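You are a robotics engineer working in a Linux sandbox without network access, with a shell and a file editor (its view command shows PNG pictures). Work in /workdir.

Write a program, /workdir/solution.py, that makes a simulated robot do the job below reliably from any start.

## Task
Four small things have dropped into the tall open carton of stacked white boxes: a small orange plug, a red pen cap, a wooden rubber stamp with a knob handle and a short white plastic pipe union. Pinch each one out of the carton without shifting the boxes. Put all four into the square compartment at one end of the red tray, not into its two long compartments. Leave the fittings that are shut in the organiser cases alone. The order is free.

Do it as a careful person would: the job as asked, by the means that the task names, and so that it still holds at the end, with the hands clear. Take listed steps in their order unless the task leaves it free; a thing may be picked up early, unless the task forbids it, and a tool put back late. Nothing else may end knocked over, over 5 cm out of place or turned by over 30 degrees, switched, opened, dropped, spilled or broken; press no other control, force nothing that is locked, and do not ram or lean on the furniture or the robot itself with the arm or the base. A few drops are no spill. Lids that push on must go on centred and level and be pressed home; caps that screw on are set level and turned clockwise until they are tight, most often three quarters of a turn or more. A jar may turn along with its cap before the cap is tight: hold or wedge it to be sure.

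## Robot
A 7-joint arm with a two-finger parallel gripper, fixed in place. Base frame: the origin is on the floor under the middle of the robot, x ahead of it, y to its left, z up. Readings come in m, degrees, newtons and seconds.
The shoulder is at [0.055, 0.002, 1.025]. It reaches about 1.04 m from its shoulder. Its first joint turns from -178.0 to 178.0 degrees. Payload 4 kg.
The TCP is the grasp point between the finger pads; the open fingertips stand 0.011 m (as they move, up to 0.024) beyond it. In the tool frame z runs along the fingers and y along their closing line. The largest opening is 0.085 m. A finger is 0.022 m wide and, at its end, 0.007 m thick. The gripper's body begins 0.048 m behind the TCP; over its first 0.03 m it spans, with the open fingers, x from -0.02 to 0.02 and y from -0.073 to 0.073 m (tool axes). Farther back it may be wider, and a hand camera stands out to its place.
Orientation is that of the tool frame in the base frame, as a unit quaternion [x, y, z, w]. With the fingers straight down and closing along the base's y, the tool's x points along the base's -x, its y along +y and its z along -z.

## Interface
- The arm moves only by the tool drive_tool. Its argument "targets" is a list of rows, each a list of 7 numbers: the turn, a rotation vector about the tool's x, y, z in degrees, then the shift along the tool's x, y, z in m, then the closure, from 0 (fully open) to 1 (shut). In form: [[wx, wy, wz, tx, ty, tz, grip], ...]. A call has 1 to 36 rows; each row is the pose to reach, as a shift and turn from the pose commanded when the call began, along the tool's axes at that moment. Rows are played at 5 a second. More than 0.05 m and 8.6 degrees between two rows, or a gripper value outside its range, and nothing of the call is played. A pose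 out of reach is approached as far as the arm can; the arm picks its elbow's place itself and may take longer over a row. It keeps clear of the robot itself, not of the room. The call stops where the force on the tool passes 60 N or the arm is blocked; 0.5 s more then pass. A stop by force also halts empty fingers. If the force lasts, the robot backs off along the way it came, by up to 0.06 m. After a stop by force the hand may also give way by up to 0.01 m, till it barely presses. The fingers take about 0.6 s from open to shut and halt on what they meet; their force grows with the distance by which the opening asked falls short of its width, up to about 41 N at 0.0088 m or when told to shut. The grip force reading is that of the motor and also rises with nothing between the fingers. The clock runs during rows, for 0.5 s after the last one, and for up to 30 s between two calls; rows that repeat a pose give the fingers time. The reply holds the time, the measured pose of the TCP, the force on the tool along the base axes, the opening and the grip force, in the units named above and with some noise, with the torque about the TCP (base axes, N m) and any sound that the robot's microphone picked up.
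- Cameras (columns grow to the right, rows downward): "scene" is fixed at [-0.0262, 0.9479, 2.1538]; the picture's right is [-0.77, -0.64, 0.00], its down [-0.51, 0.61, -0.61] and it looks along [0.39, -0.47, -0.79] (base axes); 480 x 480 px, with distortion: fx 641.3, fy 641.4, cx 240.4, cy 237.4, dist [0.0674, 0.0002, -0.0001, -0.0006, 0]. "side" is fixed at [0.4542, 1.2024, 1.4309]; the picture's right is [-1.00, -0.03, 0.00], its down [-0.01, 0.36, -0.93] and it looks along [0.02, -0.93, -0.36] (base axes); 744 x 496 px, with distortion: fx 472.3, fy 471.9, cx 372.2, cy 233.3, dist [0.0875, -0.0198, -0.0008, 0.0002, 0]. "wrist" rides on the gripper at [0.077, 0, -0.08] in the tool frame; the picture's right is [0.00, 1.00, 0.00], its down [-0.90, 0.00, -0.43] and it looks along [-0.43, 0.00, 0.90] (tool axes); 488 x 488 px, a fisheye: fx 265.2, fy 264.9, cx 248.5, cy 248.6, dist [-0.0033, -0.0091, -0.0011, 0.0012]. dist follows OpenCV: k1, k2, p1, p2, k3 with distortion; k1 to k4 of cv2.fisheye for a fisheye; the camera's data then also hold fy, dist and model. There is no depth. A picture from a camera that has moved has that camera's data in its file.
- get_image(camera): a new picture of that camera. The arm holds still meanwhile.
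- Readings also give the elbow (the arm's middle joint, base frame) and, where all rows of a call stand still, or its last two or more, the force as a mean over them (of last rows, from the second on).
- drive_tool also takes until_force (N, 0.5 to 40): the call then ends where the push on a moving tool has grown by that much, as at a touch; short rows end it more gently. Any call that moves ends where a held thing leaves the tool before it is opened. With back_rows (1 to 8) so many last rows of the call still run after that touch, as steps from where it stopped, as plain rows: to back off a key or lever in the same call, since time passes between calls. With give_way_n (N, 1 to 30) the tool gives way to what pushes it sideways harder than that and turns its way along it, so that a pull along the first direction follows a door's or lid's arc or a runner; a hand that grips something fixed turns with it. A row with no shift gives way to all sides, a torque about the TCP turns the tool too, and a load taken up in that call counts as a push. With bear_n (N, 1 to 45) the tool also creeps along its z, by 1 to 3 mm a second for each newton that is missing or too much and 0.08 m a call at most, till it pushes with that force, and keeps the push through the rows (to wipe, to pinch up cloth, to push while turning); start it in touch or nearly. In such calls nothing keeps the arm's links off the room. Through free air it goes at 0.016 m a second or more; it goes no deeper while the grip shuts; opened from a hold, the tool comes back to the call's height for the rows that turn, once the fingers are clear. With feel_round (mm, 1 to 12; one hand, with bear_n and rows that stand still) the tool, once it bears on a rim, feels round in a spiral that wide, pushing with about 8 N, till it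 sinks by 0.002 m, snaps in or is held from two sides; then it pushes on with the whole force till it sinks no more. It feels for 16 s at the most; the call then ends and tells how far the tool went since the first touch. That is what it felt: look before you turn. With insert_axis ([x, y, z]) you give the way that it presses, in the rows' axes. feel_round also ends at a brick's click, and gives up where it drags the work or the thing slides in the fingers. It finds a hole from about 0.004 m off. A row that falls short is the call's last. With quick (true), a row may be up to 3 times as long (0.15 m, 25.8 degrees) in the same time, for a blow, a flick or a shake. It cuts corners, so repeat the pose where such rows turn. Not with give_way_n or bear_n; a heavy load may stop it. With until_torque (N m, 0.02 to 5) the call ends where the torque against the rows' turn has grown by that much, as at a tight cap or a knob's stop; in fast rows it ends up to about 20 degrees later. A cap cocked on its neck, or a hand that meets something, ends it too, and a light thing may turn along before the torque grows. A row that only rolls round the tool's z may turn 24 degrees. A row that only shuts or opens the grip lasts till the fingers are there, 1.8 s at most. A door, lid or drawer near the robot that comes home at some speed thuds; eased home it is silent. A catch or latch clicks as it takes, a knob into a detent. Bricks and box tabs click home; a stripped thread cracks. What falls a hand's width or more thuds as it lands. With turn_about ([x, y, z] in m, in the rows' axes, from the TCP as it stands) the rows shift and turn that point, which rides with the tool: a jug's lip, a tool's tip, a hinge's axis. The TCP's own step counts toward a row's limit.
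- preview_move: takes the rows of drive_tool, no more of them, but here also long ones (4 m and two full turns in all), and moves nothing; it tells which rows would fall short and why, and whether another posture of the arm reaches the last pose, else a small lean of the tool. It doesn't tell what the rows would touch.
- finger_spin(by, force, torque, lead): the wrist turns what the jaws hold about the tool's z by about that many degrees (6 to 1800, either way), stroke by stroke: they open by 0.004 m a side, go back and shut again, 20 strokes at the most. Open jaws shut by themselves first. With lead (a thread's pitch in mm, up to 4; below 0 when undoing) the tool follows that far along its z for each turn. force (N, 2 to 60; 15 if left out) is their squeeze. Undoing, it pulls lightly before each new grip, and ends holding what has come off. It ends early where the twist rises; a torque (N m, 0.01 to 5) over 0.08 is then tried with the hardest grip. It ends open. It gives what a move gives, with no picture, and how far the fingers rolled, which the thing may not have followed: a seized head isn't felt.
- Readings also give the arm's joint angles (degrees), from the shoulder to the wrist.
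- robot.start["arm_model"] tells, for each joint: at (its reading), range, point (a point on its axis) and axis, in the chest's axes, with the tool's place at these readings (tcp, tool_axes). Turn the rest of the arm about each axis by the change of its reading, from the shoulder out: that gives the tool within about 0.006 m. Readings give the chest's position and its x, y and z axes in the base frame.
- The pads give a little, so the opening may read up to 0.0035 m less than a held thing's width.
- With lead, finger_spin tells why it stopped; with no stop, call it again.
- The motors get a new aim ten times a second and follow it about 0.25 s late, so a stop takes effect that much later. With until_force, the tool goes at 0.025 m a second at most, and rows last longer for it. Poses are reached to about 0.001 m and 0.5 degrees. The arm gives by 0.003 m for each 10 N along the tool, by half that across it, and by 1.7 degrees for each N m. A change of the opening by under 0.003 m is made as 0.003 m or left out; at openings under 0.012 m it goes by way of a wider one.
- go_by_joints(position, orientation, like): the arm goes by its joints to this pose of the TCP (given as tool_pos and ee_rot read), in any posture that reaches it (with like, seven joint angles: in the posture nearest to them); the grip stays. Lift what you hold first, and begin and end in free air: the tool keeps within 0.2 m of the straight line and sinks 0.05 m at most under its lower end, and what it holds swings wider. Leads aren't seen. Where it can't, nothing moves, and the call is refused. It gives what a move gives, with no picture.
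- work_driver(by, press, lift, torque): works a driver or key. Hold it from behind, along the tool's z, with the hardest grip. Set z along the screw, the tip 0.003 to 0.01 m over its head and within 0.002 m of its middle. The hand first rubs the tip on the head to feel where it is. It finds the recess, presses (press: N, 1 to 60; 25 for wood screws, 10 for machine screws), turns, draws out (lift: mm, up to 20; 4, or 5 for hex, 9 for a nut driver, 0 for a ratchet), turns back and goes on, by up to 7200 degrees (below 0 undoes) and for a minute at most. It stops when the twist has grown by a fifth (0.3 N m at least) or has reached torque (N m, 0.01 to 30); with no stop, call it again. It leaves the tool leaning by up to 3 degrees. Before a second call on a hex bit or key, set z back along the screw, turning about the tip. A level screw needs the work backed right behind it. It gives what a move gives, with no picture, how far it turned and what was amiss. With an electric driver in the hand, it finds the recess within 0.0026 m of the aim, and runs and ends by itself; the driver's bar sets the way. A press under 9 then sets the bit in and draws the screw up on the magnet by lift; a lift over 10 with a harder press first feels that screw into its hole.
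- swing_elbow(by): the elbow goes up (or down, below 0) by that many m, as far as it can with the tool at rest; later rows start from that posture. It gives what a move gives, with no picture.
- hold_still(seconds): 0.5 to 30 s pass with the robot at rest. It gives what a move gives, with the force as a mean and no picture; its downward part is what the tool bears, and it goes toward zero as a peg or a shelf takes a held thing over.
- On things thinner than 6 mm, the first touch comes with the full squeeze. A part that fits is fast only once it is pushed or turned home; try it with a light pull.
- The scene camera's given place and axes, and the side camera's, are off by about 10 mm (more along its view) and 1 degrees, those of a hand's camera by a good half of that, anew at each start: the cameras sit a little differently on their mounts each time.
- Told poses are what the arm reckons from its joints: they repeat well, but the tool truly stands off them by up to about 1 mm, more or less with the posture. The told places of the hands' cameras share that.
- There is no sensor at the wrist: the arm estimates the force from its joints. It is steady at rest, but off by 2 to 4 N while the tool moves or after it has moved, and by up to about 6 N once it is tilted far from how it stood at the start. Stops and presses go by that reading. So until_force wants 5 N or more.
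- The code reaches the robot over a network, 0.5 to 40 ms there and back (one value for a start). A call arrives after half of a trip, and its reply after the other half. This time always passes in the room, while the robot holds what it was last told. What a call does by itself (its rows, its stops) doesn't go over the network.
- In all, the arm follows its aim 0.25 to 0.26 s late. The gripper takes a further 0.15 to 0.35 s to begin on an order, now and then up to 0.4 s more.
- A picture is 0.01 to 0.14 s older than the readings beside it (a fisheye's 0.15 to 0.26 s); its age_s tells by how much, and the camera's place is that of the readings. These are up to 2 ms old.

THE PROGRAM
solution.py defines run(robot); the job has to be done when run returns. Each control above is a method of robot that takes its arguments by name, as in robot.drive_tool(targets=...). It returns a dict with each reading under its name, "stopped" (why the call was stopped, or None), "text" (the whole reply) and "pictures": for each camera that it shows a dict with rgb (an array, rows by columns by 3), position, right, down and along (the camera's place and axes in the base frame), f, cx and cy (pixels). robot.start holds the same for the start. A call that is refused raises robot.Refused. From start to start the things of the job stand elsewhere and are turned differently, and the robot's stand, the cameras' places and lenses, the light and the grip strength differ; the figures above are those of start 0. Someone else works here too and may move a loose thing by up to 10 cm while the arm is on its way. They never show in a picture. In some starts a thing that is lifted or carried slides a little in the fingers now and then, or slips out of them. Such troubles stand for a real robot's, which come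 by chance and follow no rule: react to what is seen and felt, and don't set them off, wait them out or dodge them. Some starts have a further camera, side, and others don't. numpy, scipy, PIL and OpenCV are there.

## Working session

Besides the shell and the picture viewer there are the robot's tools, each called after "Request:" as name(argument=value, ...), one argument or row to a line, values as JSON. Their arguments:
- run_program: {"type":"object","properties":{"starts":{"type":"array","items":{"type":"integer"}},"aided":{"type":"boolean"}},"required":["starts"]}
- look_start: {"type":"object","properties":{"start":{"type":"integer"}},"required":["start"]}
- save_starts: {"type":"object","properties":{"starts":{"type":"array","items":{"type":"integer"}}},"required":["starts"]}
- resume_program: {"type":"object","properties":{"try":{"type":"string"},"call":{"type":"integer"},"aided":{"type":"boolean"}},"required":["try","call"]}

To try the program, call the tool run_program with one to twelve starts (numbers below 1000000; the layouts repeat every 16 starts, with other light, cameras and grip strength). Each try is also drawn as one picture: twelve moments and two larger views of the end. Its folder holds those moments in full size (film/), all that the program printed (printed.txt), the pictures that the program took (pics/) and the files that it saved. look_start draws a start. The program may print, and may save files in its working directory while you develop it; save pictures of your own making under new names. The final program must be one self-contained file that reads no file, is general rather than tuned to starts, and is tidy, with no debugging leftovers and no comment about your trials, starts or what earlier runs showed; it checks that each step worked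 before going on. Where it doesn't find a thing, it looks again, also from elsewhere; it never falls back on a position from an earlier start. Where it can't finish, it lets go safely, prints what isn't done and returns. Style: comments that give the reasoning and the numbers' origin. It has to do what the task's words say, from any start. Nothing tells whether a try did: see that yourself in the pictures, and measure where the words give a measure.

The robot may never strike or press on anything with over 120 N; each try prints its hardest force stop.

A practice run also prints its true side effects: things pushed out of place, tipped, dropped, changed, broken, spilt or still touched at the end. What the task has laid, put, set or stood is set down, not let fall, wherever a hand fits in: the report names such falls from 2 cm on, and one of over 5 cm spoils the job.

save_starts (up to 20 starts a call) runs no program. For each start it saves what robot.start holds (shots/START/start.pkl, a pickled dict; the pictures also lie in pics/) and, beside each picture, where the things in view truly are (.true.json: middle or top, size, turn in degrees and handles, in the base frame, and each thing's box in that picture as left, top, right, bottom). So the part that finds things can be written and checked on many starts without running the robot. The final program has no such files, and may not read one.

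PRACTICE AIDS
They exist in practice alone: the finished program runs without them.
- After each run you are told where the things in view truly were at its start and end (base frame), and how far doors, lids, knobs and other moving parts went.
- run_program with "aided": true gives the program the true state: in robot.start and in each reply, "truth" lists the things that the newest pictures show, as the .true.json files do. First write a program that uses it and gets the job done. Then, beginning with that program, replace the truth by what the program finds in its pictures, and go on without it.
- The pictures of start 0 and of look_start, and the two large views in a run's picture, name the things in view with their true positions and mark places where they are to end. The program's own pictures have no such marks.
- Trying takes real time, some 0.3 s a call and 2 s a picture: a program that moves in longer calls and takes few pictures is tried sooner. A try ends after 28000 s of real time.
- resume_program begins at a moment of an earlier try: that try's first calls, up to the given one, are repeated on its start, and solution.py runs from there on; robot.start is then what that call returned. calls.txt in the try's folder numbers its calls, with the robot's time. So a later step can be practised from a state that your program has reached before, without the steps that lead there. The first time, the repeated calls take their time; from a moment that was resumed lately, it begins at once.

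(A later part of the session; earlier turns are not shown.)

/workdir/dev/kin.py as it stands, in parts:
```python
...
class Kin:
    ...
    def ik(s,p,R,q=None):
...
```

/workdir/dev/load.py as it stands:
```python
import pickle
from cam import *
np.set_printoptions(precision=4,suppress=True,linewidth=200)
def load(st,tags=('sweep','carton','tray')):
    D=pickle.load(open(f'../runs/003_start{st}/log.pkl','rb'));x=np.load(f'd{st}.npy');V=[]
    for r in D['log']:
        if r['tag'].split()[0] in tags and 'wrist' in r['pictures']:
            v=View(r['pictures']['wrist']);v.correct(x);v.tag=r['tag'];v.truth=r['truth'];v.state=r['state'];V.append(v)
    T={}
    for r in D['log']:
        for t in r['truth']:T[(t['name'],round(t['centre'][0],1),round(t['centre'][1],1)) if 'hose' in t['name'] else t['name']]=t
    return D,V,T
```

View /workdir/dev/w.png

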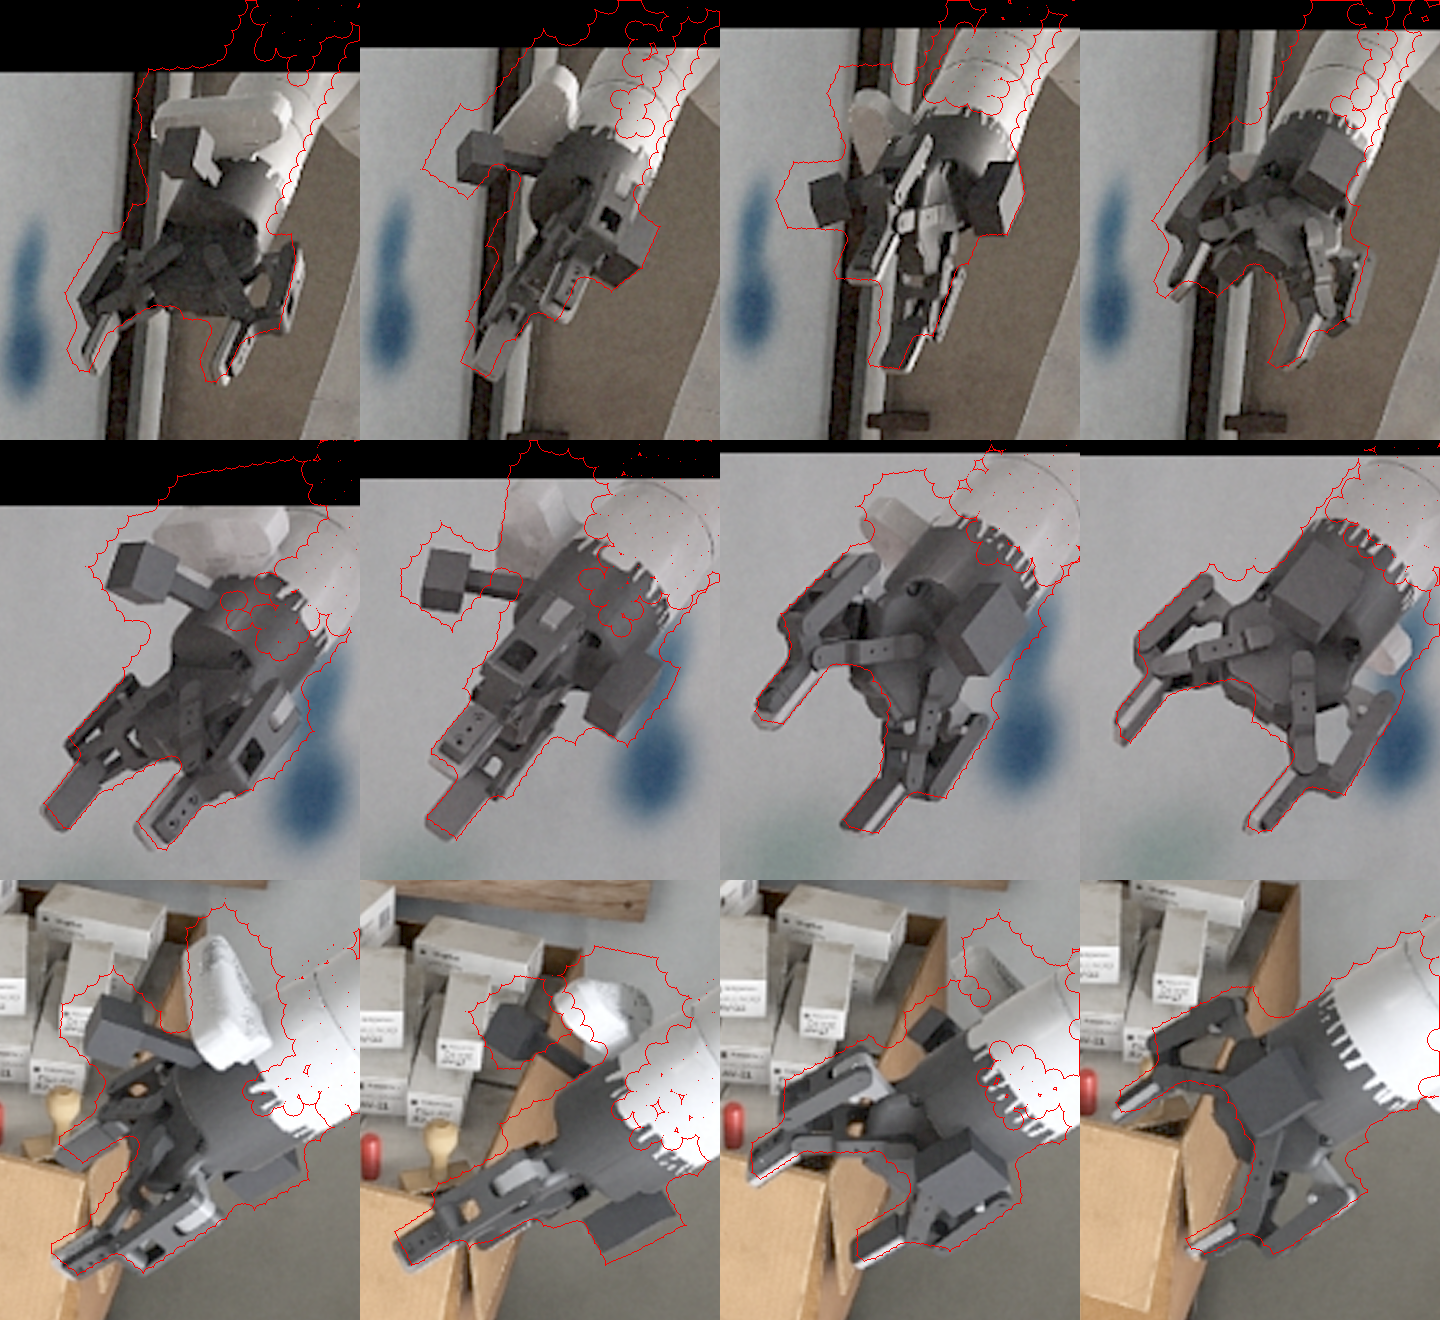

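```bash
cd /workdir
mkdir -p src; cat > src/1_base.py <<'E'
"""Pinch four small things out of the tall carton and set them down in the tray's square compartment.

The hand's camera surveys the bench and is calibrated from that survey. Models of the carton, its boxes, the tray
and the four things are fitted to the pictures. Each grasp, path and set-down is then chosen by the room it leaves
between a model of the hand and those models, and is checked by a new picture or by the fingers' readings.

Lengths are in m and angles in radians. The sizes of the things were measured from calibrated pictures of them;
where the things stand is always found anew.
"""
import itertools
from dataclasses import dataclass, replace
from functools import cached_property, lru_cache

import cv2
import numpy as np
from scipy import ndimage
from scipy.optimize import least_squares
from scipy.spatial import cKDTree
from scipy.spatial.transform import Rotation

UP = np.array([0.0, 0.0, 1.0])
DEG = np.pi / 180


class Trouble(Exception):
    """A step didn't work; the caller looks again and tries anew, or gives up."""


# ---------------------------------------------------------------------------------------------------- geometry

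def unit(v):
    return v / (np.linalg.norm(v, axis=-1, keepdims=True) + 1e-12)


def turn(rotvec):
    rotvec = np.array(rotvec, float)
    return Rotation.from_rotvec(rotvec.reshape(-1, 3)).as_matrix().reshape(rotvec.shape[:-1] + (3, 3))


def yawed(angle):
    return turn(np.multiply.outer(angle, UP))


def wrap(angle):
    return (angle + np.pi) % (2 * np.pi) - np.pi


def grid(*axes):
    return np.stack(np.meshgrid(*axes, indexing="ij"), -1).reshape(-1, len(axes))


@dataclass(frozen=True, eq=False)
class Frame:
    """A place p and axes R (columns), or a whole array of them."""
    p: np.ndarray
    R: np.ndarray

    def __matmul__(self, inner):
        return Frame(self.p + np.einsum("...ij,...j->...i", self.R, inner.p), self.R @ inner.R)

    def __getitem__(self, index):
        return Frame(self.p[index], self.R[index])

    def __len__(self):
        return len(self.p)

    @property
    def inverse(self):
        back = np.swapaxes(self.R, -1, -2)
        return Frame(-np.einsum("...ij,...j->...i", back, self.p), back)

    def out(self, points):
        """Own coordinates (n, 3) to outer ones (..., n, 3)."""
        return np.asarray(points) @ np.swapaxes(self.R, -1, -2) + self.p[..., None, :]

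    def into(self, points):
        return (np.asarray(points) - self.p) @ self.R


def stacked(frames):
    """One flat array of frames from single frames or arrays of them."""
    return Frame(np.vstack([f.p.reshape(-1, 3) for f in frames]), np.vstack([f.R.reshape(-1, 3, 3) for f in frames]))


def level_frame(p, yaw=0.0):
    return Frame(np.array(p, float), yawed(yaw))


def box_points(low, high, step):
    points = grid(*[np.linspace(a, b, max(2, round((b - a) / step) + 1)) for a, b in zip(low, high)])
    return points[(np.isclose(points, low) | np.isclose(points, high)).any(1)]


def tube_points(radius, z0, z1, step):
    angle, z = grid(np.linspace(0, 2 * np.pi, int(2 * np.pi * radius / step) + 1, endpoint=False),
                    np.linspace(z0, z1, int(abs(z1 - z0) / step) + 2)).T
    return np.c_[radius * np.cos(angle), radius * np.sin(angle), z]


@dataclass(frozen=True, eq=False)
class Solid:
    """A box, or a cylinder along its z, by its middle and half sizes."""
    frame: Frame
    half: np.ndarray
    round: bool = False

    def distance(self, points):
        q = np.abs((points - self.frame.p.astype(points.dtype)) @ self.frame.R.astype(points.dtype))
        hx, hy, hz = self.half.astype(points.dtype)
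        if self.round:
            gaps = [np.hypot(q[..., 0], q[..., 1]) - hx, q[..., 2] - hz]
        else:
            gaps = [q[..., 0] - hx, q[..., 1] - hy, q[..., 2] - hz]
        return np.sqrt(sum(np.maximum(g, 0) ** 2 for g in gaps)) + np.minimum(np.maximum.reduce(gaps), 0)

    def within(self, outer):
        return replace(self, frame=outer @ self.frame)


def block(low, high, round=False):
    low, high = np.array(low, float), np.array(high, float)
    return Solid(level_frame((low + high) / 2), (high - low) / 2, round)


def distance_to(solids, points, far):
    """Distance of each point (..., 3) to the nearest solid; nothing beyond far matters."""
    flat = points.reshape(-1, 3).astype(np.float32)
    nearest = np.full(len(flat), far, np.float32)
    x, y, z = flat.T.copy()
    for solid in solids:
        extent = np.abs(solid.frame.R) @ solid.half + far
        low, high = solid.frame.p - extent, solid.frame.p + extent
        near = np.flatnonzero((z < high[2]) & (x > low[0]) & (x < high[0]) & (y > low[1]) & (y < high[1]))
        if len(near):
            nearest[near] = np.minimum(nearest[near], solid.distance(flat[near]))
    return nearest.reshape(points.shape[:-1])


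def clearance(solids, frames, points, far):
    """Least distance to the solids of a body (its surface points) in each of the frames."""
    batch = max(1, 200000 // len(points))
    return np.concatenate([distance_to(solids, frames[i:i + batch].out(points), far).min(-1)
                           for i in range(0, len(frames), batch)] or [np.zeros(0)])

E
cat > src/2_arm.py <<'E'

# ----------------------------------------------------------------------------------------------- hand and arm

FULL_OPENING = 0.085
CAMERA_ON_TOOL = np.array([0.077, 0.0, -0.08])


def finger_knee(opening):
    """(y, z) of the joint that carries a finger. It rides on a 57.5 mm link, so the tips advance as they shut."""
    out = 0.037 - (FULL_OPENING - opening) / 2
    return np.array([0.0132 + out, -0.0775 + np.sqrt(0.0575 ** 2 - out ** 2)])


def tip_depth(opening):
    """How far the fingertips stand beyond the TCP: 11 mm open, 24 mm shut."""
    return finger_knee(opening)[1] + 0.0445


@lru_cache(maxsize=None)
def hand_points(opening):
    """Surface points of the hand and wrist in the tool frame, closer together than a finger is thick."""
    hinge, motor, knee = np.array([0.0132, -0.0775]), np.array([0.0306, -0.0835]), finger_knee(opening)
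    swing = np.arctan2(0.037, 0.044) - np.arctan2(*(knee - hinge))
    crank = motor + 0.0317 * np.array([np.cos(swing - 0.119), np.sin(swing - 0.119)])
    heel, tip, face = knee + [0.018, -0.0065], tip_depth(opening), opening / 2
    finger = [box_points([-0.011, face, tip - 0.0375], [0.011, face + 0.0075, tip], 0.0055),
              box_points([-0.0075, face + 0.013, tip - 0.0375], [0.0075, face + 0.0135, tip - 0.005], 0.0065)]
    for a, b, half_width in ((hinge, knee, 0.0195), (knee, heel, 0.0135), (heel, crank, 0.0135), (crank, motor, 0.01)):
        along = unit(b - a)
        link = box_points([-half_width, -0.006, -0.004], [half_width, 0.006, np.linalg.norm(b - a) + 0.004], 0.0085)
        finger.append(np.c_[link[:, 0], a + link[:, 1:2] * [along[1], -along[0]] + link[:, 2:] * along])
    finger = np.vstack(finger)
    return np.vstack([
        finger, finger * [1, -1, 1],
        box_points([-0.03, -0.02, -0.075], [0.03, 0.02, -0.064], 0.01),         # palm
        box_points([-0.032, -0.0425, -0.1], [0.032, 0.0425, -0.075], 0.014),    # housing
        box_points([-0.059, -0.018, -0.116], [-0.035, 0.018, -0.076], 0.008),   # black box opposite the camera
        box_points([0.064, -0.015, -0.11], [0.099, 0.015, -0.077], 0.011),      # camera
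        box_points([0.04, -0.047, -0.17], [0.076, 0.047, -0.142], 0.015),       # white module behind it
        tube_points(0.038, -0.1, -0.142, 0.014), tube_points(0.047, -0.142, -0.35, 0.02)])


def swung(lean):
    """The least turn that takes the fingers from straight down to a lean (a level vector, as long as the angle)."""
    return turn(np.stack([lean[..., 1], -lean[..., 0], np.zeros(lean.shape[:-1])], -1))


def hand_axes(lean, twist):
    """Tool axes for a lean; twist is the bearing of the camera's side of the hand."""
    return swung(np.asarray(lean, float)) @ yawed(twist) @ np.diag([1.0, -1.0, -1.0])


def bearing(angle):
    return np.stack([np.cos(angle), np.sin(angle)], -1)


class Arm:
    """Moves the robot and knows what it can reach."""

    def __init__(self, robot):
        self.robot, self.state, self.closure = robot, robot.start, 0.0
        model = robot.start["arm_model"]
        chest = np.array(robot.start["chest position"])
        joints = np.array(model["point"]) + chest
        self.shoulder = np.array([*joints[0, :2], joints[1, 2]])
        self.upper_arm, self.forearm, self.wrist_to_tcp = np.linalg.norm(
            [joints[3] - joints[1], joints[5] - joints[3], chest + model["tcp"] - joints[5]], axis=1)

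    @property
    def tool(self):
        return Frame(np.array(self.state["tool_pos"], float), Rotation.from_quat(self.state["ee_rot"]).as_matrix())

    @property
    def opening(self):
        return self.state["gripper_width"]

    def azimuth(self, p):
        return np.arctan2(p[..., 1] - self.shoulder[1], p[..., 0] - self.shoulder[0])

    def polar(self, azimuth, radius, z, lean, twist=0.0):
        """A tool pose on a bearing from the shoulder, leaning outward with the camera on top."""
        return Frame(np.array([*(self.shoulder[:2] + radius * bearing(azimuth)), z]),
                     hand_axes(lean * bearing(azimuth), azimuth + twist))

    def posture(self, tools):
        """Joint angles, elbow and wrist for these tool poses with the elbow straight up."""
        wrist = tools.p - self.wrist_to_tcp * tools.R[..., 2]
        line, azimuth = wrist - self.shoulder, self.azimuth(wrist)
        a, b, c = self.upper_arm, self.forearm, np.linalg.norm(line, axis=-1)
        rise = np.arcsin(line[..., 2] / c) + np.arccos(np.clip((a * a + c * c - b * b) / (2 * a * c), -1, 1))
        bend = np.arccos(np.clip((c * c - a * a - b * b) / (2 * a * b), -1, 1))
        elbow = self.shoulder + a * np.concatenate(
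            [np.cos(rise)[..., None] * bearing(azimuth), np.sin(rise)[..., None]], -1)
        fore, fingers = unit(wrist - elbow), tools.R[..., 2]
        elbow_axis, wrist_axis = yawed(azimuth)[..., 1], unit(np.cross(fore, fingers))

        def about(axis, first, second):
            return np.arctan2((np.cross(first, second) * axis).sum(-1), (first * second).sum(-1))

        angles = [azimuth, np.pi / 2 - rise, 0 * rise, bend, -about(fore, elbow_axis, wrist_axis),
                  about(wrist_axis, fore, fingers), -about(fingers, wrist_axis, -tools.R[..., 1])]
        return np.stack(angles, -1), elbow, wrist

    def reaches(self, tools, spare=0.0):
        """True where every joint keeps well off its stops, and the elbow and wrist off their stretched postures."""
        q = self.posture(tools)[0] / DEG
        return ((q[..., 3] > 16 + spare) & (q[..., 3] < 138 - spare) & (np.abs(q[..., 4]) < 100)
                & (q[..., 5] > 14) & (q[..., 5] < 112 - spare) & (np.abs(q[..., 6]) < 150 - spare))

    def lean_and_twist(self, tool):
        """The inverse of hand_axes, with the twist counted so that going there doesn't wind up the last joint."""
        fingers, azimuth = tool.R[:, 2], self.azimuth(tool.p)
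        lean = np.arccos(np.clip(-fingers[2], -1, 1)) * unit(fingers[:2])
        side = swung(lean).T @ tool.R[:, 0]
        return lean, azimuth + wrap(np.arctan2(side[1], side[0]) - azimuth)

    def within_reach(self, p, lean, twist):
        """Tool poses at the points p (n, 3), each leaning outward by as little more as the arm needs; or None."""
        more = np.arange(0, 50, 0.5)[:, None] * DEG * bearing(self.azimuth(p))[:, None]
        axes = hand_axes(np.reshape(lean, (-1, 1, 2)) + more, np.reshape(twist, (-1, 1)))
        good = self.reaches(Frame(p[:, None], axes))
        return Frame(p, axes[np.arange(len(p)), good.argmax(1)]) if good.any(1).all() else None

    def follow(self, tools, settle=3, **guard):
        """Play tool poses as rows. Three repeats let the arm come to rest before a picture, which is 0.25 s old."""
        order = list(range(len(tools))) + [len(tools) - 1] * settle
        for first in range(0, len(order), 36):
            rows = self.tool.inverse @ tools[order[first:first + 36]]
            turns = Rotation.from_matrix(rows.R).as_rotvec(degrees=True)
            self.state = self.robot.drive_tool(
                targets=np.c_[turns, rows.p, np.full(len(rows), self.closure)].tolist(), **guard)
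            if self.state["stopped"]:
                return False
        return True

    def glide(self, goal, step=0.03, **how):
        """Go straight to a pose, by step and at most 6 degrees a row."""
        now = self.tool
        change = Rotation.from_matrix(now.R.T @ goal.R).as_rotvec()
        rows = int(max(np.linalg.norm(goal.p - now.p) / step, np.linalg.norm(change) / (6 * DEG))) + 1
        share = np.arange(1, rows + 1)[:, None] / rows
        return self.follow(Frame(now.p + share * (goal.p - now.p), now.R @ turn(share * change)), **how)

    def set_fingers(self, opening):
        """Five still rows cover the gripper's delay (0.75 s at worst) and its travel."""
        self.closure = float(np.clip(1 - opening / FULL_OPENING, 0, 1))
        self.state = self.robot.drive_tool(targets=[[0, 0, 0, 0, 0, 0, self.closure]] * 5)

    def go_by_joints(self, goal):
        """Go to a pose in free air and arrive with the elbow up."""
        self.state = self.robot.go_by_joints(
            position=goal.p.tolist(), orientation=Rotation.from_matrix(goal.R).as_quat().tolist(),
            like=(self.posture(goal)[0] / DEG).tolist())

    def raise_elbow(self):
        """The elbow drifts sideways as the arm works, but reach and clearance are reckoned with it up."""
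        sag = self.posture(self.tool)[1][2] - self.state["elbow"][2]
        if sag > 0.012:
            self.state = self.robot.swing_elbow(by=float(sag))

E
cat > src/3_world.py <<'E'

# ------------------------------------------------------------------------------------------------- the things

@dataclass(frozen=True, eq=False)
class Kind:
    """A thing turned about its z, with its foot at z = 0."""
    name: str
    profile: tuple          # (radius, z) from the foot up
    bore: float             # radius of the hole in its top, or 0
    base: tuple             # half length, half width and height of a block under it, or ()
    pinch_z: float          # where the pads take it
    pinch_width: float

    @property
    def height(self):
        return self.profile[-1][1]

    @cached_property
    def solids(self):
        parts = [block([-max(r0, r1)] * 2 + [z0], [max(r0, r1)] * 2 + [z1], round=True)
                 for (r0, z0), (r1, z1) in zip(self.profile, self.profile[1:]) if z1 > z0]
        if self.base:
            parts.append(block([-self.base[0], -self.base[1], 0], self.base))
        return parts

    @cached_property
    def points(self):
        radii, heights = np.array(self.profile).T
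        levels = [(np.interp(z, heights, radii), z) for z in np.arange(heights[0] + 0.004, heights[-1], 0.008)]
        parts = [tube_points(r, z, z, 0.006)[::2] for r, z in levels + list(self.profile)]
        if self.base:
            parts.append(box_points([-self.base[0], -self.base[1], 0], self.base, 0.0075))
        return np.vstack(parts)

    @cached_property
    def rests(self):
        """The frames in which it can rest with its middle over the origin of a level floor, upright first."""
        def on_its_side(low_radius, roll):
            # It rolls on its widest part near the foot and on the part near the top that touches next.
            z0 = self.base[2] if self.base else max(z for r, z in self.profile if r == low_radius)
            dip = min(np.arctan2(low_radius - r, z - z0) for r, z in self.profile if z > z0)
            lies_flat = z0 > self.height / 2
            return turn([0, np.pi / 2 + (0 if lies_flat else dip), 0]) @ yawed(roll)

        if self.base:
            axes = [np.eye(3), on_its_side(self.base[1], np.pi / 2), on_its_side(self.base[0], 0)]
        else:
            axes = [np.eye(3), on_its_side(max(r for r, z in self.profile), 0)]
            if self.profile[0][0] != self.profile[-1][0]:
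                axes.append(turn([0, np.pi, 0]))
        return [Frame(np.array([*(-R[:2, 2] * self.height / 2), -(self.points @ R[2]).min()]), R) for R in axes]


PLUG = Kind("orange plug", ((0.015, 0), (0.015, 0.003), (0.012, 0.003), (0.0105, 0.02)), 0.008, (), 0.0165, 0.023)
CAP = Kind("red pen cap", ((0.0087, 0), (0.0087, 0.038), (0.006, 0.042)), 0, (), 0.032, 0.018)
STAMP = Kind("rubber stamp", ((0.0075, 0.018), (0.0075, 0.042), (0.0135, 0.06), (0.0135, 0.068), (0.007, 0.078)),
             0, (0.031, 0.015, 0.018), 0.064, 0.027)
UNION = Kind("pipe union", ((0.019, 0), (0.019, 0.03), (0.022, 0.03), (0.022, 0.05), (0.019, 0.05), (0.019, 0.08)),
             0.0145, (), 0.069, 0.038)
# Low things go first: for them the hand must dip deepest into the compartment, so it has to be emptiest.
KINDS = (PLUG, CAP, STAMP, UNION)

# The tray's frame lies in the middle of its rim, with x toward the square compartment.
TRAY_HALF = (0.1815, 0.0705)
TRAY_HEIGHT, TRAY_FLOOR, DIVIDER_TOP, DIVIDER_X, DIVIDER_END = 0.0875, -0.0835, -0.0165, 0.062, 0.03
SQUARE_LOW, SQUARE_HIGH = np.array([0.066, -0.066]), np.array([0.177, 0.066])

# The carton's frame lies in the middle of its rim, with y along it. Its flaps hang down outside.
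CARTON_HALF, CARTON_HEIGHT, FLAP_LENGTH = (0.136, 0.216), 0.308, 0.145


def walls(half, depth, thickness):
    """The four walls under a rectangular rim."""
    (x, y), t = half, thickness / 2
    return ([block([s * x - t, -y - t, -depth], [s * x + t, y + t, 0]) for s in (-1, 1)]
            + [block([-x - t, s * y - t, -depth], [x + t, s * y + t, 0]) for s in (-1, 1)])


TRAY_WALLS = walls(TRAY_HALF, TRAY_HEIGHT, 0.008) + [
    block([DIVIDER_X - 0.003, -TRAY_HALF[1], TRAY_FLOOR], [DIVIDER_X + 0.003, DIVIDER_END + 0.002, DIVIDER_TOP]),
    block([-TRAY_HALF[0], -0.003, TRAY_FLOOR], [DIVIDER_X, 0.003, DIVIDER_TOP])]


def flap_hinge(side):
    """Frame on the middle of one of the carton's four sides: x points out, y along the hinge. Also half its length."""
    axes = yawed(side * np.pi / 2)
    return Frame(axes[:, 0] * CARTON_HALF[side % 2], axes), CARTON_HALF[1 - side % 2]


def flap(side, angle):
    """A flap that stands off the wall by angle, filled in down to the wall so that no finger goes behind it."""
    hinge, half = flap_hinge(side)
    return [block([-0.004, -half, -FLAP_LENGTH], [0.005, half, 0]).within(hinge @ Frame(np.zeros(3), turn([0, -a, 0])))
            for a in (angle, angle / 2)]


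class World:
    """What is known of the bench."""

    def __init__(self):
        self.tray = None        # Frame
        self.carton = None      # Frame
        self.flaps = []         # angle of each flap off its wall
        self.fill = None        # height of the packed boxes' top layer in the carton
        self.boxes = []         # Solids: the boxes stacked on that layer
        self.clutter = []       # Solids: whatever else stands on and behind the bench
        self.things = {}        # Kind: Frame

    @property
    def bench(self):
        return self.tray.p[2] - TRAY_HEIGHT

    def floors(self):
        """The level surfaces on which things stand."""
        x, y = CARTON_HALF
        return [block([-2, -2, 0], [2, 2, self.bench]),
                block([-x, -y, -CARTON_HEIGHT], [x, y, self.fill - self.carton.p[2]]).within(self.carton),
                block([-TRAY_HALF[0], -TRAY_HALF[1], -TRAY_HEIGHT], [*TRAY_HALF, TRAY_FLOOR]).within(self.tray)]

    def fixtures(self):
        carton = walls(CARTON_HALF, CARTON_HEIGHT, 0.008) + [s for i, a in enumerate(self.flaps) for s in flap(i, a)]
        return ([s.within(self.carton) for s in carton] + [s.within(self.tray) for s in TRAY_WALLS]
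                + self.boxes + self.clutter)

    def obstacles(self, but=None):
        """Everything that stands up from the floors, save one thing."""
        return self.fixtures() + [solid.within(frame) for kind, frame in self.things.items() if kind is not but
                                  for solid in kind.solids]

    def in_square(self, kind):
        """Whether a thing lies down in the square compartment; 4 mm allow for the error of the fits."""
        if kind not in self.things:
            return False
        points = self.tray.into(self.things[kind].out(kind.points))
        return bool((points[:, :2] > SQUARE_LOW - 0.004).all() and (points[:, :2] < SQUARE_HIGH + 0.006).all()
                    and points[:, 2].min() < TRAY_FLOOR + 0.04)

E
cat > src/4_plan.py <<'E'

# --------------------------------------------------------------------------------------------------- planning

ENOUGH = 0.009          # clearance beyond this gains nothing: pose and model errors add up to some 3 mm
FLOOR_GAP = 0.003       # of the fingertips over a floor
PLAY = 0.016            # by which the fingers open wider than a thing to go round it
RELEASE_PLAY = 0.009    # and to let it go


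@dataclass(frozen=True, eq=False)
class Move:
    """A tool pose at a thing, the opening there, and how good it is (its clearance, less small penalties)."""
    tool: Frame
    opening: float
    room: float
    merit: float


def best_first(bounds, exact):
    """Yield (index, value) in falling order of exact(index), which is worked out only where its bound asks for it."""
    known = {}
    for index in np.argsort(-bounds):
        while known and max(known.values()) >= bounds[index]:
            top = max(known, key=known.get)
            yield top, known.pop(top)
        known[index] = exact(index)
    yield from sorted(known.items(), key=lambda item: -item[1])


class Planner:
    def __init__(self, arm, world):
        self.arm, self.world = arm, world

    def leg(self, start, goal, step=0.012):
        """Poses along a straight line, leaning outward where the reach asks for it; None if that doesn't do."""
        (lean0, twist0), (lean1, twist1) = self.arm.lean_and_twist(start), self.arm.lean_and_twist(goal)
        swing = np.linalg.norm(lean1 - lean0) + abs(twist1 - twist0)
        share = np.linspace(0, 1, int(max(np.linalg.norm(goal.p - start.p) / step, swing / (3 * DEG))) + 2)[1:, None]
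        poses = self.arm.within_reach(start.p + share * (goal.p - start.p), lean0 + share * (lean1 - lean0),
                                      twist0 + share[:, 0] * (twist1 - twist0))
        if poses is None:
            return None
        axes = np.concatenate([start.R[None], poses.R])
        jumps = Rotation.from_matrix(np.swapaxes(axes[:-1], 1, 2) @ axes[1:]).magnitude()
        return poses if jumps.max() < 7 * DEG else None

    def room_along(self, poses, points, solids, far):
        """Clearance of the hand, what it holds, and the forearm (a 50 mm tube, with 15 mm for the elbow's drift)."""
        _, elbow, wrist = self.arm.posture(poses)
        forearm = wrist[:, None] + np.linspace(0.1, 1, 10)[:, None] * (elbow - wrist)[:, None]
        return min(clearance(solids, poses, points, far).min(), distance_to(solids, forearm, far + 0.065).min() - 0.065)

    def route(self, start, goal, points, solids):
        """Legs from start to goal: straight if that is clear, else up, across and down, stepping aside if need be."""
        ends = self.room_along(stacked([start, goal]), points, solids, 0.025)
        top = max(start.p[2], goal.p[2])
        asides = [np.zeros(3)] + [r * np.array([*bearing(a), 0]) for r in (0.04, 0.08) for a in np.arange(8) * np.pi / 4]
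        checked = {}

        def clear_leg(a, b, need):
            key = (a.p.tobytes(), a.R.tobytes(), b.p.tobytes(), b.R.tobytes())
            if key not in checked:
                poses = self.leg(a, b)
                checked[key] = poses, -1 if poses is None else self.room_along(poses, points, solids, 0.025)
            return checked[key][0] if checked[key][1] >= need else None

        def way_up(end, z, need, downward):
            for aside in asides:
                corners = [Frame(end.p + aside, end.R), Frame(np.array([*(end.p + aside)[:2], z]), end.R)]
                lean, twist = self.arm.lean_and_twist(end)
                corners = self.arm.within_reach(np.array([c.p for c in corners]), lean, twist)
                if corners is None:
                    continue
                pairs = [(a, b) for a, b in ((end, corners[0]), (corners[0], corners[1]))
                         if np.linalg.norm(a.p - b.p) > 0.002]
                legs = [clear_leg(*(pair[::-1] if downward else pair), need) for pair in pairs]
                if all(leg is not None for leg in legs):
                    return legs[::-1] if downward else legs, corners[1]
            return None, None

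        for wish in (0.02, 0.012, 0.006):
            need = min(wish, ends - 0.001)
            straight = clear_leg(start, goal, need)
            if straight is not None:
                return [straight]
            for z in np.arange(top, max(top, self.world.carton.p[2] + 0.2) + 0.01, 0.025):
                rise, first = way_up(start, z, need, False)
                fall, last = way_up(goal, z, need, True)
                across = None if rise is None or fall is None else clear_leg(first, last, need)
                if across is not None:
                    return rise + [across] + fall
        raise Trouble("no clear way for the hand")

    def way_out(self, tool, rise):
        """The straight way up from a pose at a thing; None if the arm can't follow it."""
        return self.leg(tool, Frame(tool.p + rise * UP, tool.R), step=0.008)

    def grasps(self, kind):
        """Pinches across the thing's axis, best first. A pinch askew to the axis would wrench the thing round."""
        thing = self.world.things[kind]
        axis, spot = thing.R[:, 2], thing.out([[0, 0, kind.pinch_z]])[0]
        if abs(axis[2]) < 0.7 and not kind.base:
            spot = thing.out([[0, 0, kind.height / 2]])[0]
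        elif axis[2] < 0:
            spot = thing.out([[0, 0, kind.height - kind.pinch_z]])[0]
        width = 2 * max(r for r, z in kind.profile) if axis[2] < 0.7 else kind.pinch_width
        lean, heading, side = grid(np.array([0.5, 8, 14, 20, 25, 30, 35, 40, 45, 50]) * DEG,
                                   self.arm.azimuth(spot) + np.arange(36) * 10 * DEG, [1, -1]).T
        fingers = swung(lean[:, None] * bearing(heading)) @ -UP
        upright = abs(axis[2]) > 0.98
        closing = unit(np.cross(fingers, UP if upright else axis)) * side[:, None]
        axes = np.stack([np.cross(closing, fingers), closing, fingers], -1)
        # The spot lies 11 mm inside the tips, which is half a pad's width, unless the floor keeps the tips higher.
        p = spot - (tip_depth(width) - 0.011) * fingers
        floor = thing.out(kind.points)[:, 2].min() + (0.002 if kind is PLUG and axis[2] > 0.7 else 0)
        tips = grid([-0.011, 0.011], [-width / 2 - PLAY, width / 2 + PLAY], [tip_depth(width - 0.003)])
        raised = np.maximum(floor + FLOOR_GAP - Frame(p, axes).out(tips)[..., 2].min(1), 0)
        tools = Frame(p + raised[:, None] * UP, axes)
        usable = self.arm.reaches(tools, spare=3) & (raised < 0.007) & (np.abs(closing[:, 2]) < 0.45)
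        tools, lean, raised = tools[usable], lean[usable], raised[usable]
        roll = self.arm.posture(tools)[0][:, 6]
        penalty = 0.002 * lean + 0.0005 * np.abs(roll) + 0.2 * raised + 0.004 * np.maximum(-tools.R[:, 2, 0], 0)
        solids = self.world.obstacles(but=kind)
        own = [solid.within(thing) for solid in kind.solids]
        # With less play the hand fits into tighter spots, but has to be aimed better.
        choices = [(index, play) for play in (PLAY, 0.01) for index in range(len(tools))]
        bounds = np.concatenate([clearance(solids, tools, hand_points(width + play)[::5], ENOUGH)
                                 - penalty - 0.4 * (PLAY - play) for play in (PLAY, 0.01)])
        rooms = {}

        def merit(choice):
            index, play = choices[choice]
            hand, way = hand_points(width + play), self.way_out(tools[index], self.hover_height(kind, tools[index]))
            if way is None or clearance(own, way, hand, ENOUGH).min() < 0.0005:
                return -1
            rooms[choice] = self.room_along(stacked([tools[index], way]), hand, solids, ENOUGH)
            return rooms[choice] - penalty[index] - 0.4 * (PLAY - play)

        for choice, value in best_first(bounds, merit):
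            if rooms.get(choice, -1) < 0.001:
                return
            yield Move(tools[choices[choice][0]], width + choices[choice][1], rooms[choice], value)

    def hover_height(self, kind, tool):
        """How far over a grasp the fingertips are clear of the thing and of whatever stands close round it."""
        thing = self.world.things[kind]
        top = thing.out(kind.points)[:, 2].max()
        for rim, half in ((self.world.carton, CARTON_HALF), (self.world.tray, TRAY_HALF)):
            if (np.abs(rim.into(thing.p)[:2]) < np.array(half) + 0.03).all() and thing.p[2] > rim.p[2] - 0.1:
                top = max(top, rim.p[2])
        return top + 0.045 - tool.p[2]

    def set_downs(self, kind, held, rest, width):
        """Tool poses that set a held thing (held: its frame in the tool's) in the square compartment, best first."""
        tray = self.world.tray
        spots = grid(*[np.arange(low + 0.015, high - 0.014, 0.005) for low, high in zip(SQUARE_LOW, SQUARE_HIGH)])
        x, yaw = grid(np.arange(len(spots)), np.arange(36) * 10 * DEG).T
        on_floor = Frame(np.c_[spots[x.astype(int)], np.full(len(x), TRAY_FLOOR)], yawed(yaw))
        things = tray @ on_floor @ rest
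        tools = things @ held.inverse
        usable = self.arm.reaches(tools, spare=3)
        things, tools = things[usable], tools[usable]

        # The gap in the cross divider counts as a wall here, so that nothing stands partly in a long compartment.
        solids = [s for s in self.world.obstacles(but=kind) if s.distance(tray.p) < 0.5]
        limits = solids + [block([0, -0.07, TRAY_FLOOR], [SQUARE_LOW[0], 0.07, DIVIDER_TOP]).within(tray)]
        fits = clearance(limits, things, kind.points[::3], ENOUGH)
        usable = fits > 0.001
        things, tools, fits = things[usable], tools[usable], fits[usable]

        # While things are still to come, favour spots that leave the largest free circle on the floor.
        penalty = 0.0003 * np.abs(self.arm.posture(tools)[0][:, 6])
        if sum(not self.world.in_square(other) for other in KINDS if other is not kind):
            floor = tray.out(np.c_[spots[::2], np.full(len(spots[::2]), TRAY_FLOOR + 0.002)])
            free = distance_to(limits, floor, 0.06)
            for start in range(0, len(things), 1000):
                own = distance_to(kind.solids, things[start:start + 1000].inverse.out(floor), 0.06)
                penalty[start:start + 1000] += 0.3 * (0.06 - np.minimum(own, free).max(1))

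        opening = round(width + RELEASE_PLAY, 3)
        hand, body = hand_points(opening), held.out(kind.points)
        bounds = np.minimum(fits, clearance(solids, tools, hand[hand[:, 2] > -0.12][::7], ENOUGH)) - penalty
        rooms = {}

        def merit(index):
            rooms[index] = min(clearance(solids, tools[index:index + 1], hand, ENOUGH)[0],
                               clearance(limits, things[index:index + 1], kind.points, ENOUGH)[0])
            return rooms[index] - penalty[index]

        refused = 0
        for index, value in best_first(bounds, merit):
            if rooms[index] < -0.002 or refused > 60:
                return
            way = self.way_out(tools[index], TRAY_HEIGHT + 0.02)
            if way is None or self.room_along(way, np.vstack([hand, body]), solids, ENOUGH) < rooms[index] - 0.0015:
                refused += 1
                continue
            yield Move(tools[index], opening, rooms[index], value)

    def resting(self, kind, thing):
        """The resting frame nearest to how the thing stands now, its middle over the origin."""
        rest = min(kind.rests, key=lambda r: abs(abs(r.R[2, 2]) - abs(thing.R[2, 2]))
                   + 0.1 * abs(r.R[2, 2] - thing.R[2, 2]) + (kind is STAMP) * abs(abs(r.R[2, 0]) - abs(thing.R[2, 0])))
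        down = rest.R[2].copy()
        if kind.base:
            down[:2] *= np.where(down[:2] * thing.R[2, :2] < 0, -1, 1)
        else:
            down[:2] = np.hypot(*down[:2]) * unit(thing.R[2, :2])
            down[2] *= -1 if down[2] * thing.R[2, 2] < -0.5 else 1
        axes = Rotation.align_vectors([UP], [thing.R @ down])[0].as_matrix() @ thing.R
        return Frame(np.array([*(-axes[:2, 2] * kind.height / 2), -(kind.points @ axes[2]).min()]), axes)

    def pick_and_place(self, kind):
        """The best grasp that also lets the hand into the compartment, with the lesser of the two clearances."""
        thing = self.world.things[kind]
        rest, tried, best = self.resting(kind, thing), set(), None
        for grasp in itertools.islice(self.grasps(kind), 150):
            held = grasp.tool.inverse @ thing
            # Grasps that hold a round thing alike allow the same set-downs.
            likeness = tuple(np.round(np.r_[grasp.tool.R[2] * 20, np.abs(held.R[:, 0 if kind.base else 2]) * 3]))
            if likeness in tried:
                continue
            if len(tried) >= 10 or best and grasp.merit + min(best[0], best[3] + 0.001) < best[1]:
                break
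            tried.add(likeness)
            place = next(self.set_downs(kind, held, rest, kind.pinch_width), None)
            if place and (not best or grasp.merit + place.merit > best[1]):
                best = ENOUGH, grasp.merit + place.merit, grasp, place.merit, place
        if not best:
            raise Trouble(f"no clear grasp and set-down for the {kind.name}")
        return best[2], best[4]

E
cat > dev/truthworld.py <<'E'
TRUE={'pipe plug':PLUG,'marker cap':CAP,'rubber stamp':STAMP,'pipe union':UNION}
REFBOX=[(.073,.141,.07,.13,-5,1.186),(.066,.004,.04,.11,6,1.23),(.054,.146,.06,.12,82,1.218),(-.006,.014,.05,.2,9,1.198),(.054,-.012,.05,.16,4,1.198),(-.022,.015,.052,.115,13,1.238),(-.078,.152,.06,.09,-12,1.25)]
def true_frame(t):
    k=TRUE[t['name']]
    R=yawed(np.radians(t['yaw']))@turn([0,np.radians(t['tilt']),0])
    return Frame(np.array(t['centre'])-R[:,2]*k.height/2,R)
def true_world(truth):
    T={t['name']:t for t in truth};w=World()
    a=np.radians(T['pipe plug']['yaw']);Rc=yawed(a);C=np.array(T['pipe plug']['centre'])-Rc@[-.08,-.132,0];C[2]=1.19
    w.carton=level_frame(C,a-5*DEG);w.fill=1.153;w.flaps=list(np.radians([8,8,14,26.5]))
    for x,y,sx,sy,yw,top in REFBOX:
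        w.boxes.append(block([-sx/2,-sy/2,1.15],[sx/2,sy/2,top]).within(level_frame([*(C+Rc@[x,y,0])[:2],0],a+yw*DEG)))
    t=T['parts tray'];w.tray=level_frame([*t['centre'][:2],.9695],np.radians(t['yaw']))
    for n,k in TRUE.items():w.things[k]=true_frame(T[n])
    return w
E
cat > dev/plantest.py <<'E'
import sys,pickle,json,time,glob
for f in ['../src/1_base.py','../src/2_arm.py','../src/3_world.py','../src/4_plan.py','truthworld.py']: exec(compile(open(f).read(),f,'exec'))
np.set_printoptions(precision=3,suppress=True,linewidth=200)
class R:pass
for s in map(int,sys.argv[1:]):
    r=R();r.start=pickle.load(open(f'../shots/{s}/start.pkl','rb'));arm=Arm(r)
    w=true_world([t for f in glob.glob(f'../shots/{s}/pics/*.true.json') for t in json.load(open(f))['things']]);pl=Planner(arm,w)
    for k in KINDS:
        t=time.time()
        try:
            g,p=pl.pick_and_place(k);t1=time.time()-t;held=g.tool.inverse@w.things[k]
            pts=np.vstack([hand_points(k.pinch_width),held.out(k.points)])
            up=pl.way_out(g.tool,pl.hover_height(k,g.tool));dn=pl.way_out(p.tool,TRAY_HEIGHT+.02)
            lift=clearance(w.obstacles(k),up,pts,.02).min()
            legs=pl.route(up[-1],dn[-1],pts,w.obstacles(k)+w.floors())
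            w.things[k]=p.tool@held;L=lambda m:(round(np.linalg.norm(arm.lean_and_twist(m.tool)[0])/DEG),round(wrap(arm.lean_and_twist(m.tool)[1]-arm.azimuth(m.tool.p))/DEG),round(float(m.room)*1000,1))
            print(s,k.name[-5:],'g',L(g),'lift %.1f'%(lift*1000),'p',L(p),w.tray.into(w.things[k].p)[:2],w.in_square(k),[round(float(l.p[-1,2]),2) for l in legs],'%.1f %.1f'%(t1,time.time()-t-t1))
        except Trouble as e:print(s,k.name,e)
E
cd dev; python3 - <<'E'
import pickle
for f in ['../src/1_base.py','../src/2_arm.py','../src/3_world.py']: exec(open(f).read())
np.set_printoptions(precision=3,suppress=True,linewidth=200)
import kin
class R:pass
r=R();r.start=pickle.load(open('../shots/0/start.pkl','rb'));a=Arm(r);k=kin.Kin(r.start)
T=Frame(np.array([.6,.3,1.2]),hand_axes([.3,.4],1.2));print(a.posture(T)[0]/DEG,k.ik(T.p,T.R),a.lean_and_twist(T))
for K in KINDS: print(K.name,len(K.points),[(f.p,f.R[2]) for f in K.rests])
print(len(hand_points(.03)))
E
python3 plantest.py 0 3
```

```text
[ 21.874  25.106   0.     52.85  -14.766  77.426  46.951] [ 21.594  25.09   -0.213  52.909 -14.744  77.398  47.099] (array([0.3, 0.4]), np.float64(1.2000000000000002))
orange plug 81 [(array([-0., -0., -0.]), array([0., 0., 1.])), (array([-0.01 , -0.   ,  0.015]), array([-0.967,  0.   , -0.256])), (array([-0.  , -0.  ,  0.02]), array([-0.,  0., -1.]))]
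red pen cap 77 [(array([-0., -0., -0.]), array([0., 0., 1.])), (array([-0.021, -0.   ,  0.009]), array([-1.,  0.,  0.])), (array([-0.   , -0.   ,  0.042]), array([-0.,  0., -1.]))]
rubber stamp 243 [(array([-0., -0., -0.]), array([0., 0., 1.])), (array([-0.039, -0.   ,  0.016]), array([-0.  ,  1.  , -0.03])), (array([-0.037, -0.   ,  0.035]), array([-0.944,  0.   , -0.33 ]))]
pipe union 336 [(array([-0., -0., -0.]), array([0., 0., 1.])), (array([-0.04 , -0.   ,  0.022]), array([-1.,  0.,  0.]))]
1350
0  plug g (20, 0, 9.0) lift 20.0 p (20, -43, 7.7) [ 0.136 -0.021] True [1.26, 1.26, 1.03] 1.7 0.0
0 n cap g (8, 0, 9.0) lift 20.0 p (8, -3, 9.0) [ 0.101 -0.001] True [1.26, 1.26, 1.04] 0.7 0.0
0 stamp g (14, -30, 9.0) lift 16.9 p (14, 41, 6.8) [0.106 0.029] True [1.3, 1.3, 1.07] 0.4 0.0
0 union g (35, 0, 9.0) lift 6.3 p (35, 1, 4.0) [ 0.136 -0.021] True [1.3, 1.3, 1.07] 0.5 0.0
3  plug g (25, 0, 9.0) lift 20.0 p (25, 123, 6.7) [ 0.141 -0.026] True [1.26, 1.26, 1.03] 1.5 0.1
3 n cap g (14, 0, 9.0) lift 17.1 p (14, -3, 9.0) [ 0.091 -0.001] True [1.26, 1.26, 1.04] 1.0 0.0
3 stamp g (14, -40, 9.0) lift 17.5 p (14, -6, 9.0) [0.126 0.024] True [1.3, 1.3, 1.07] 1.7 0.0
3 pipe union no clear grasp and set-down for the pipe union
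```

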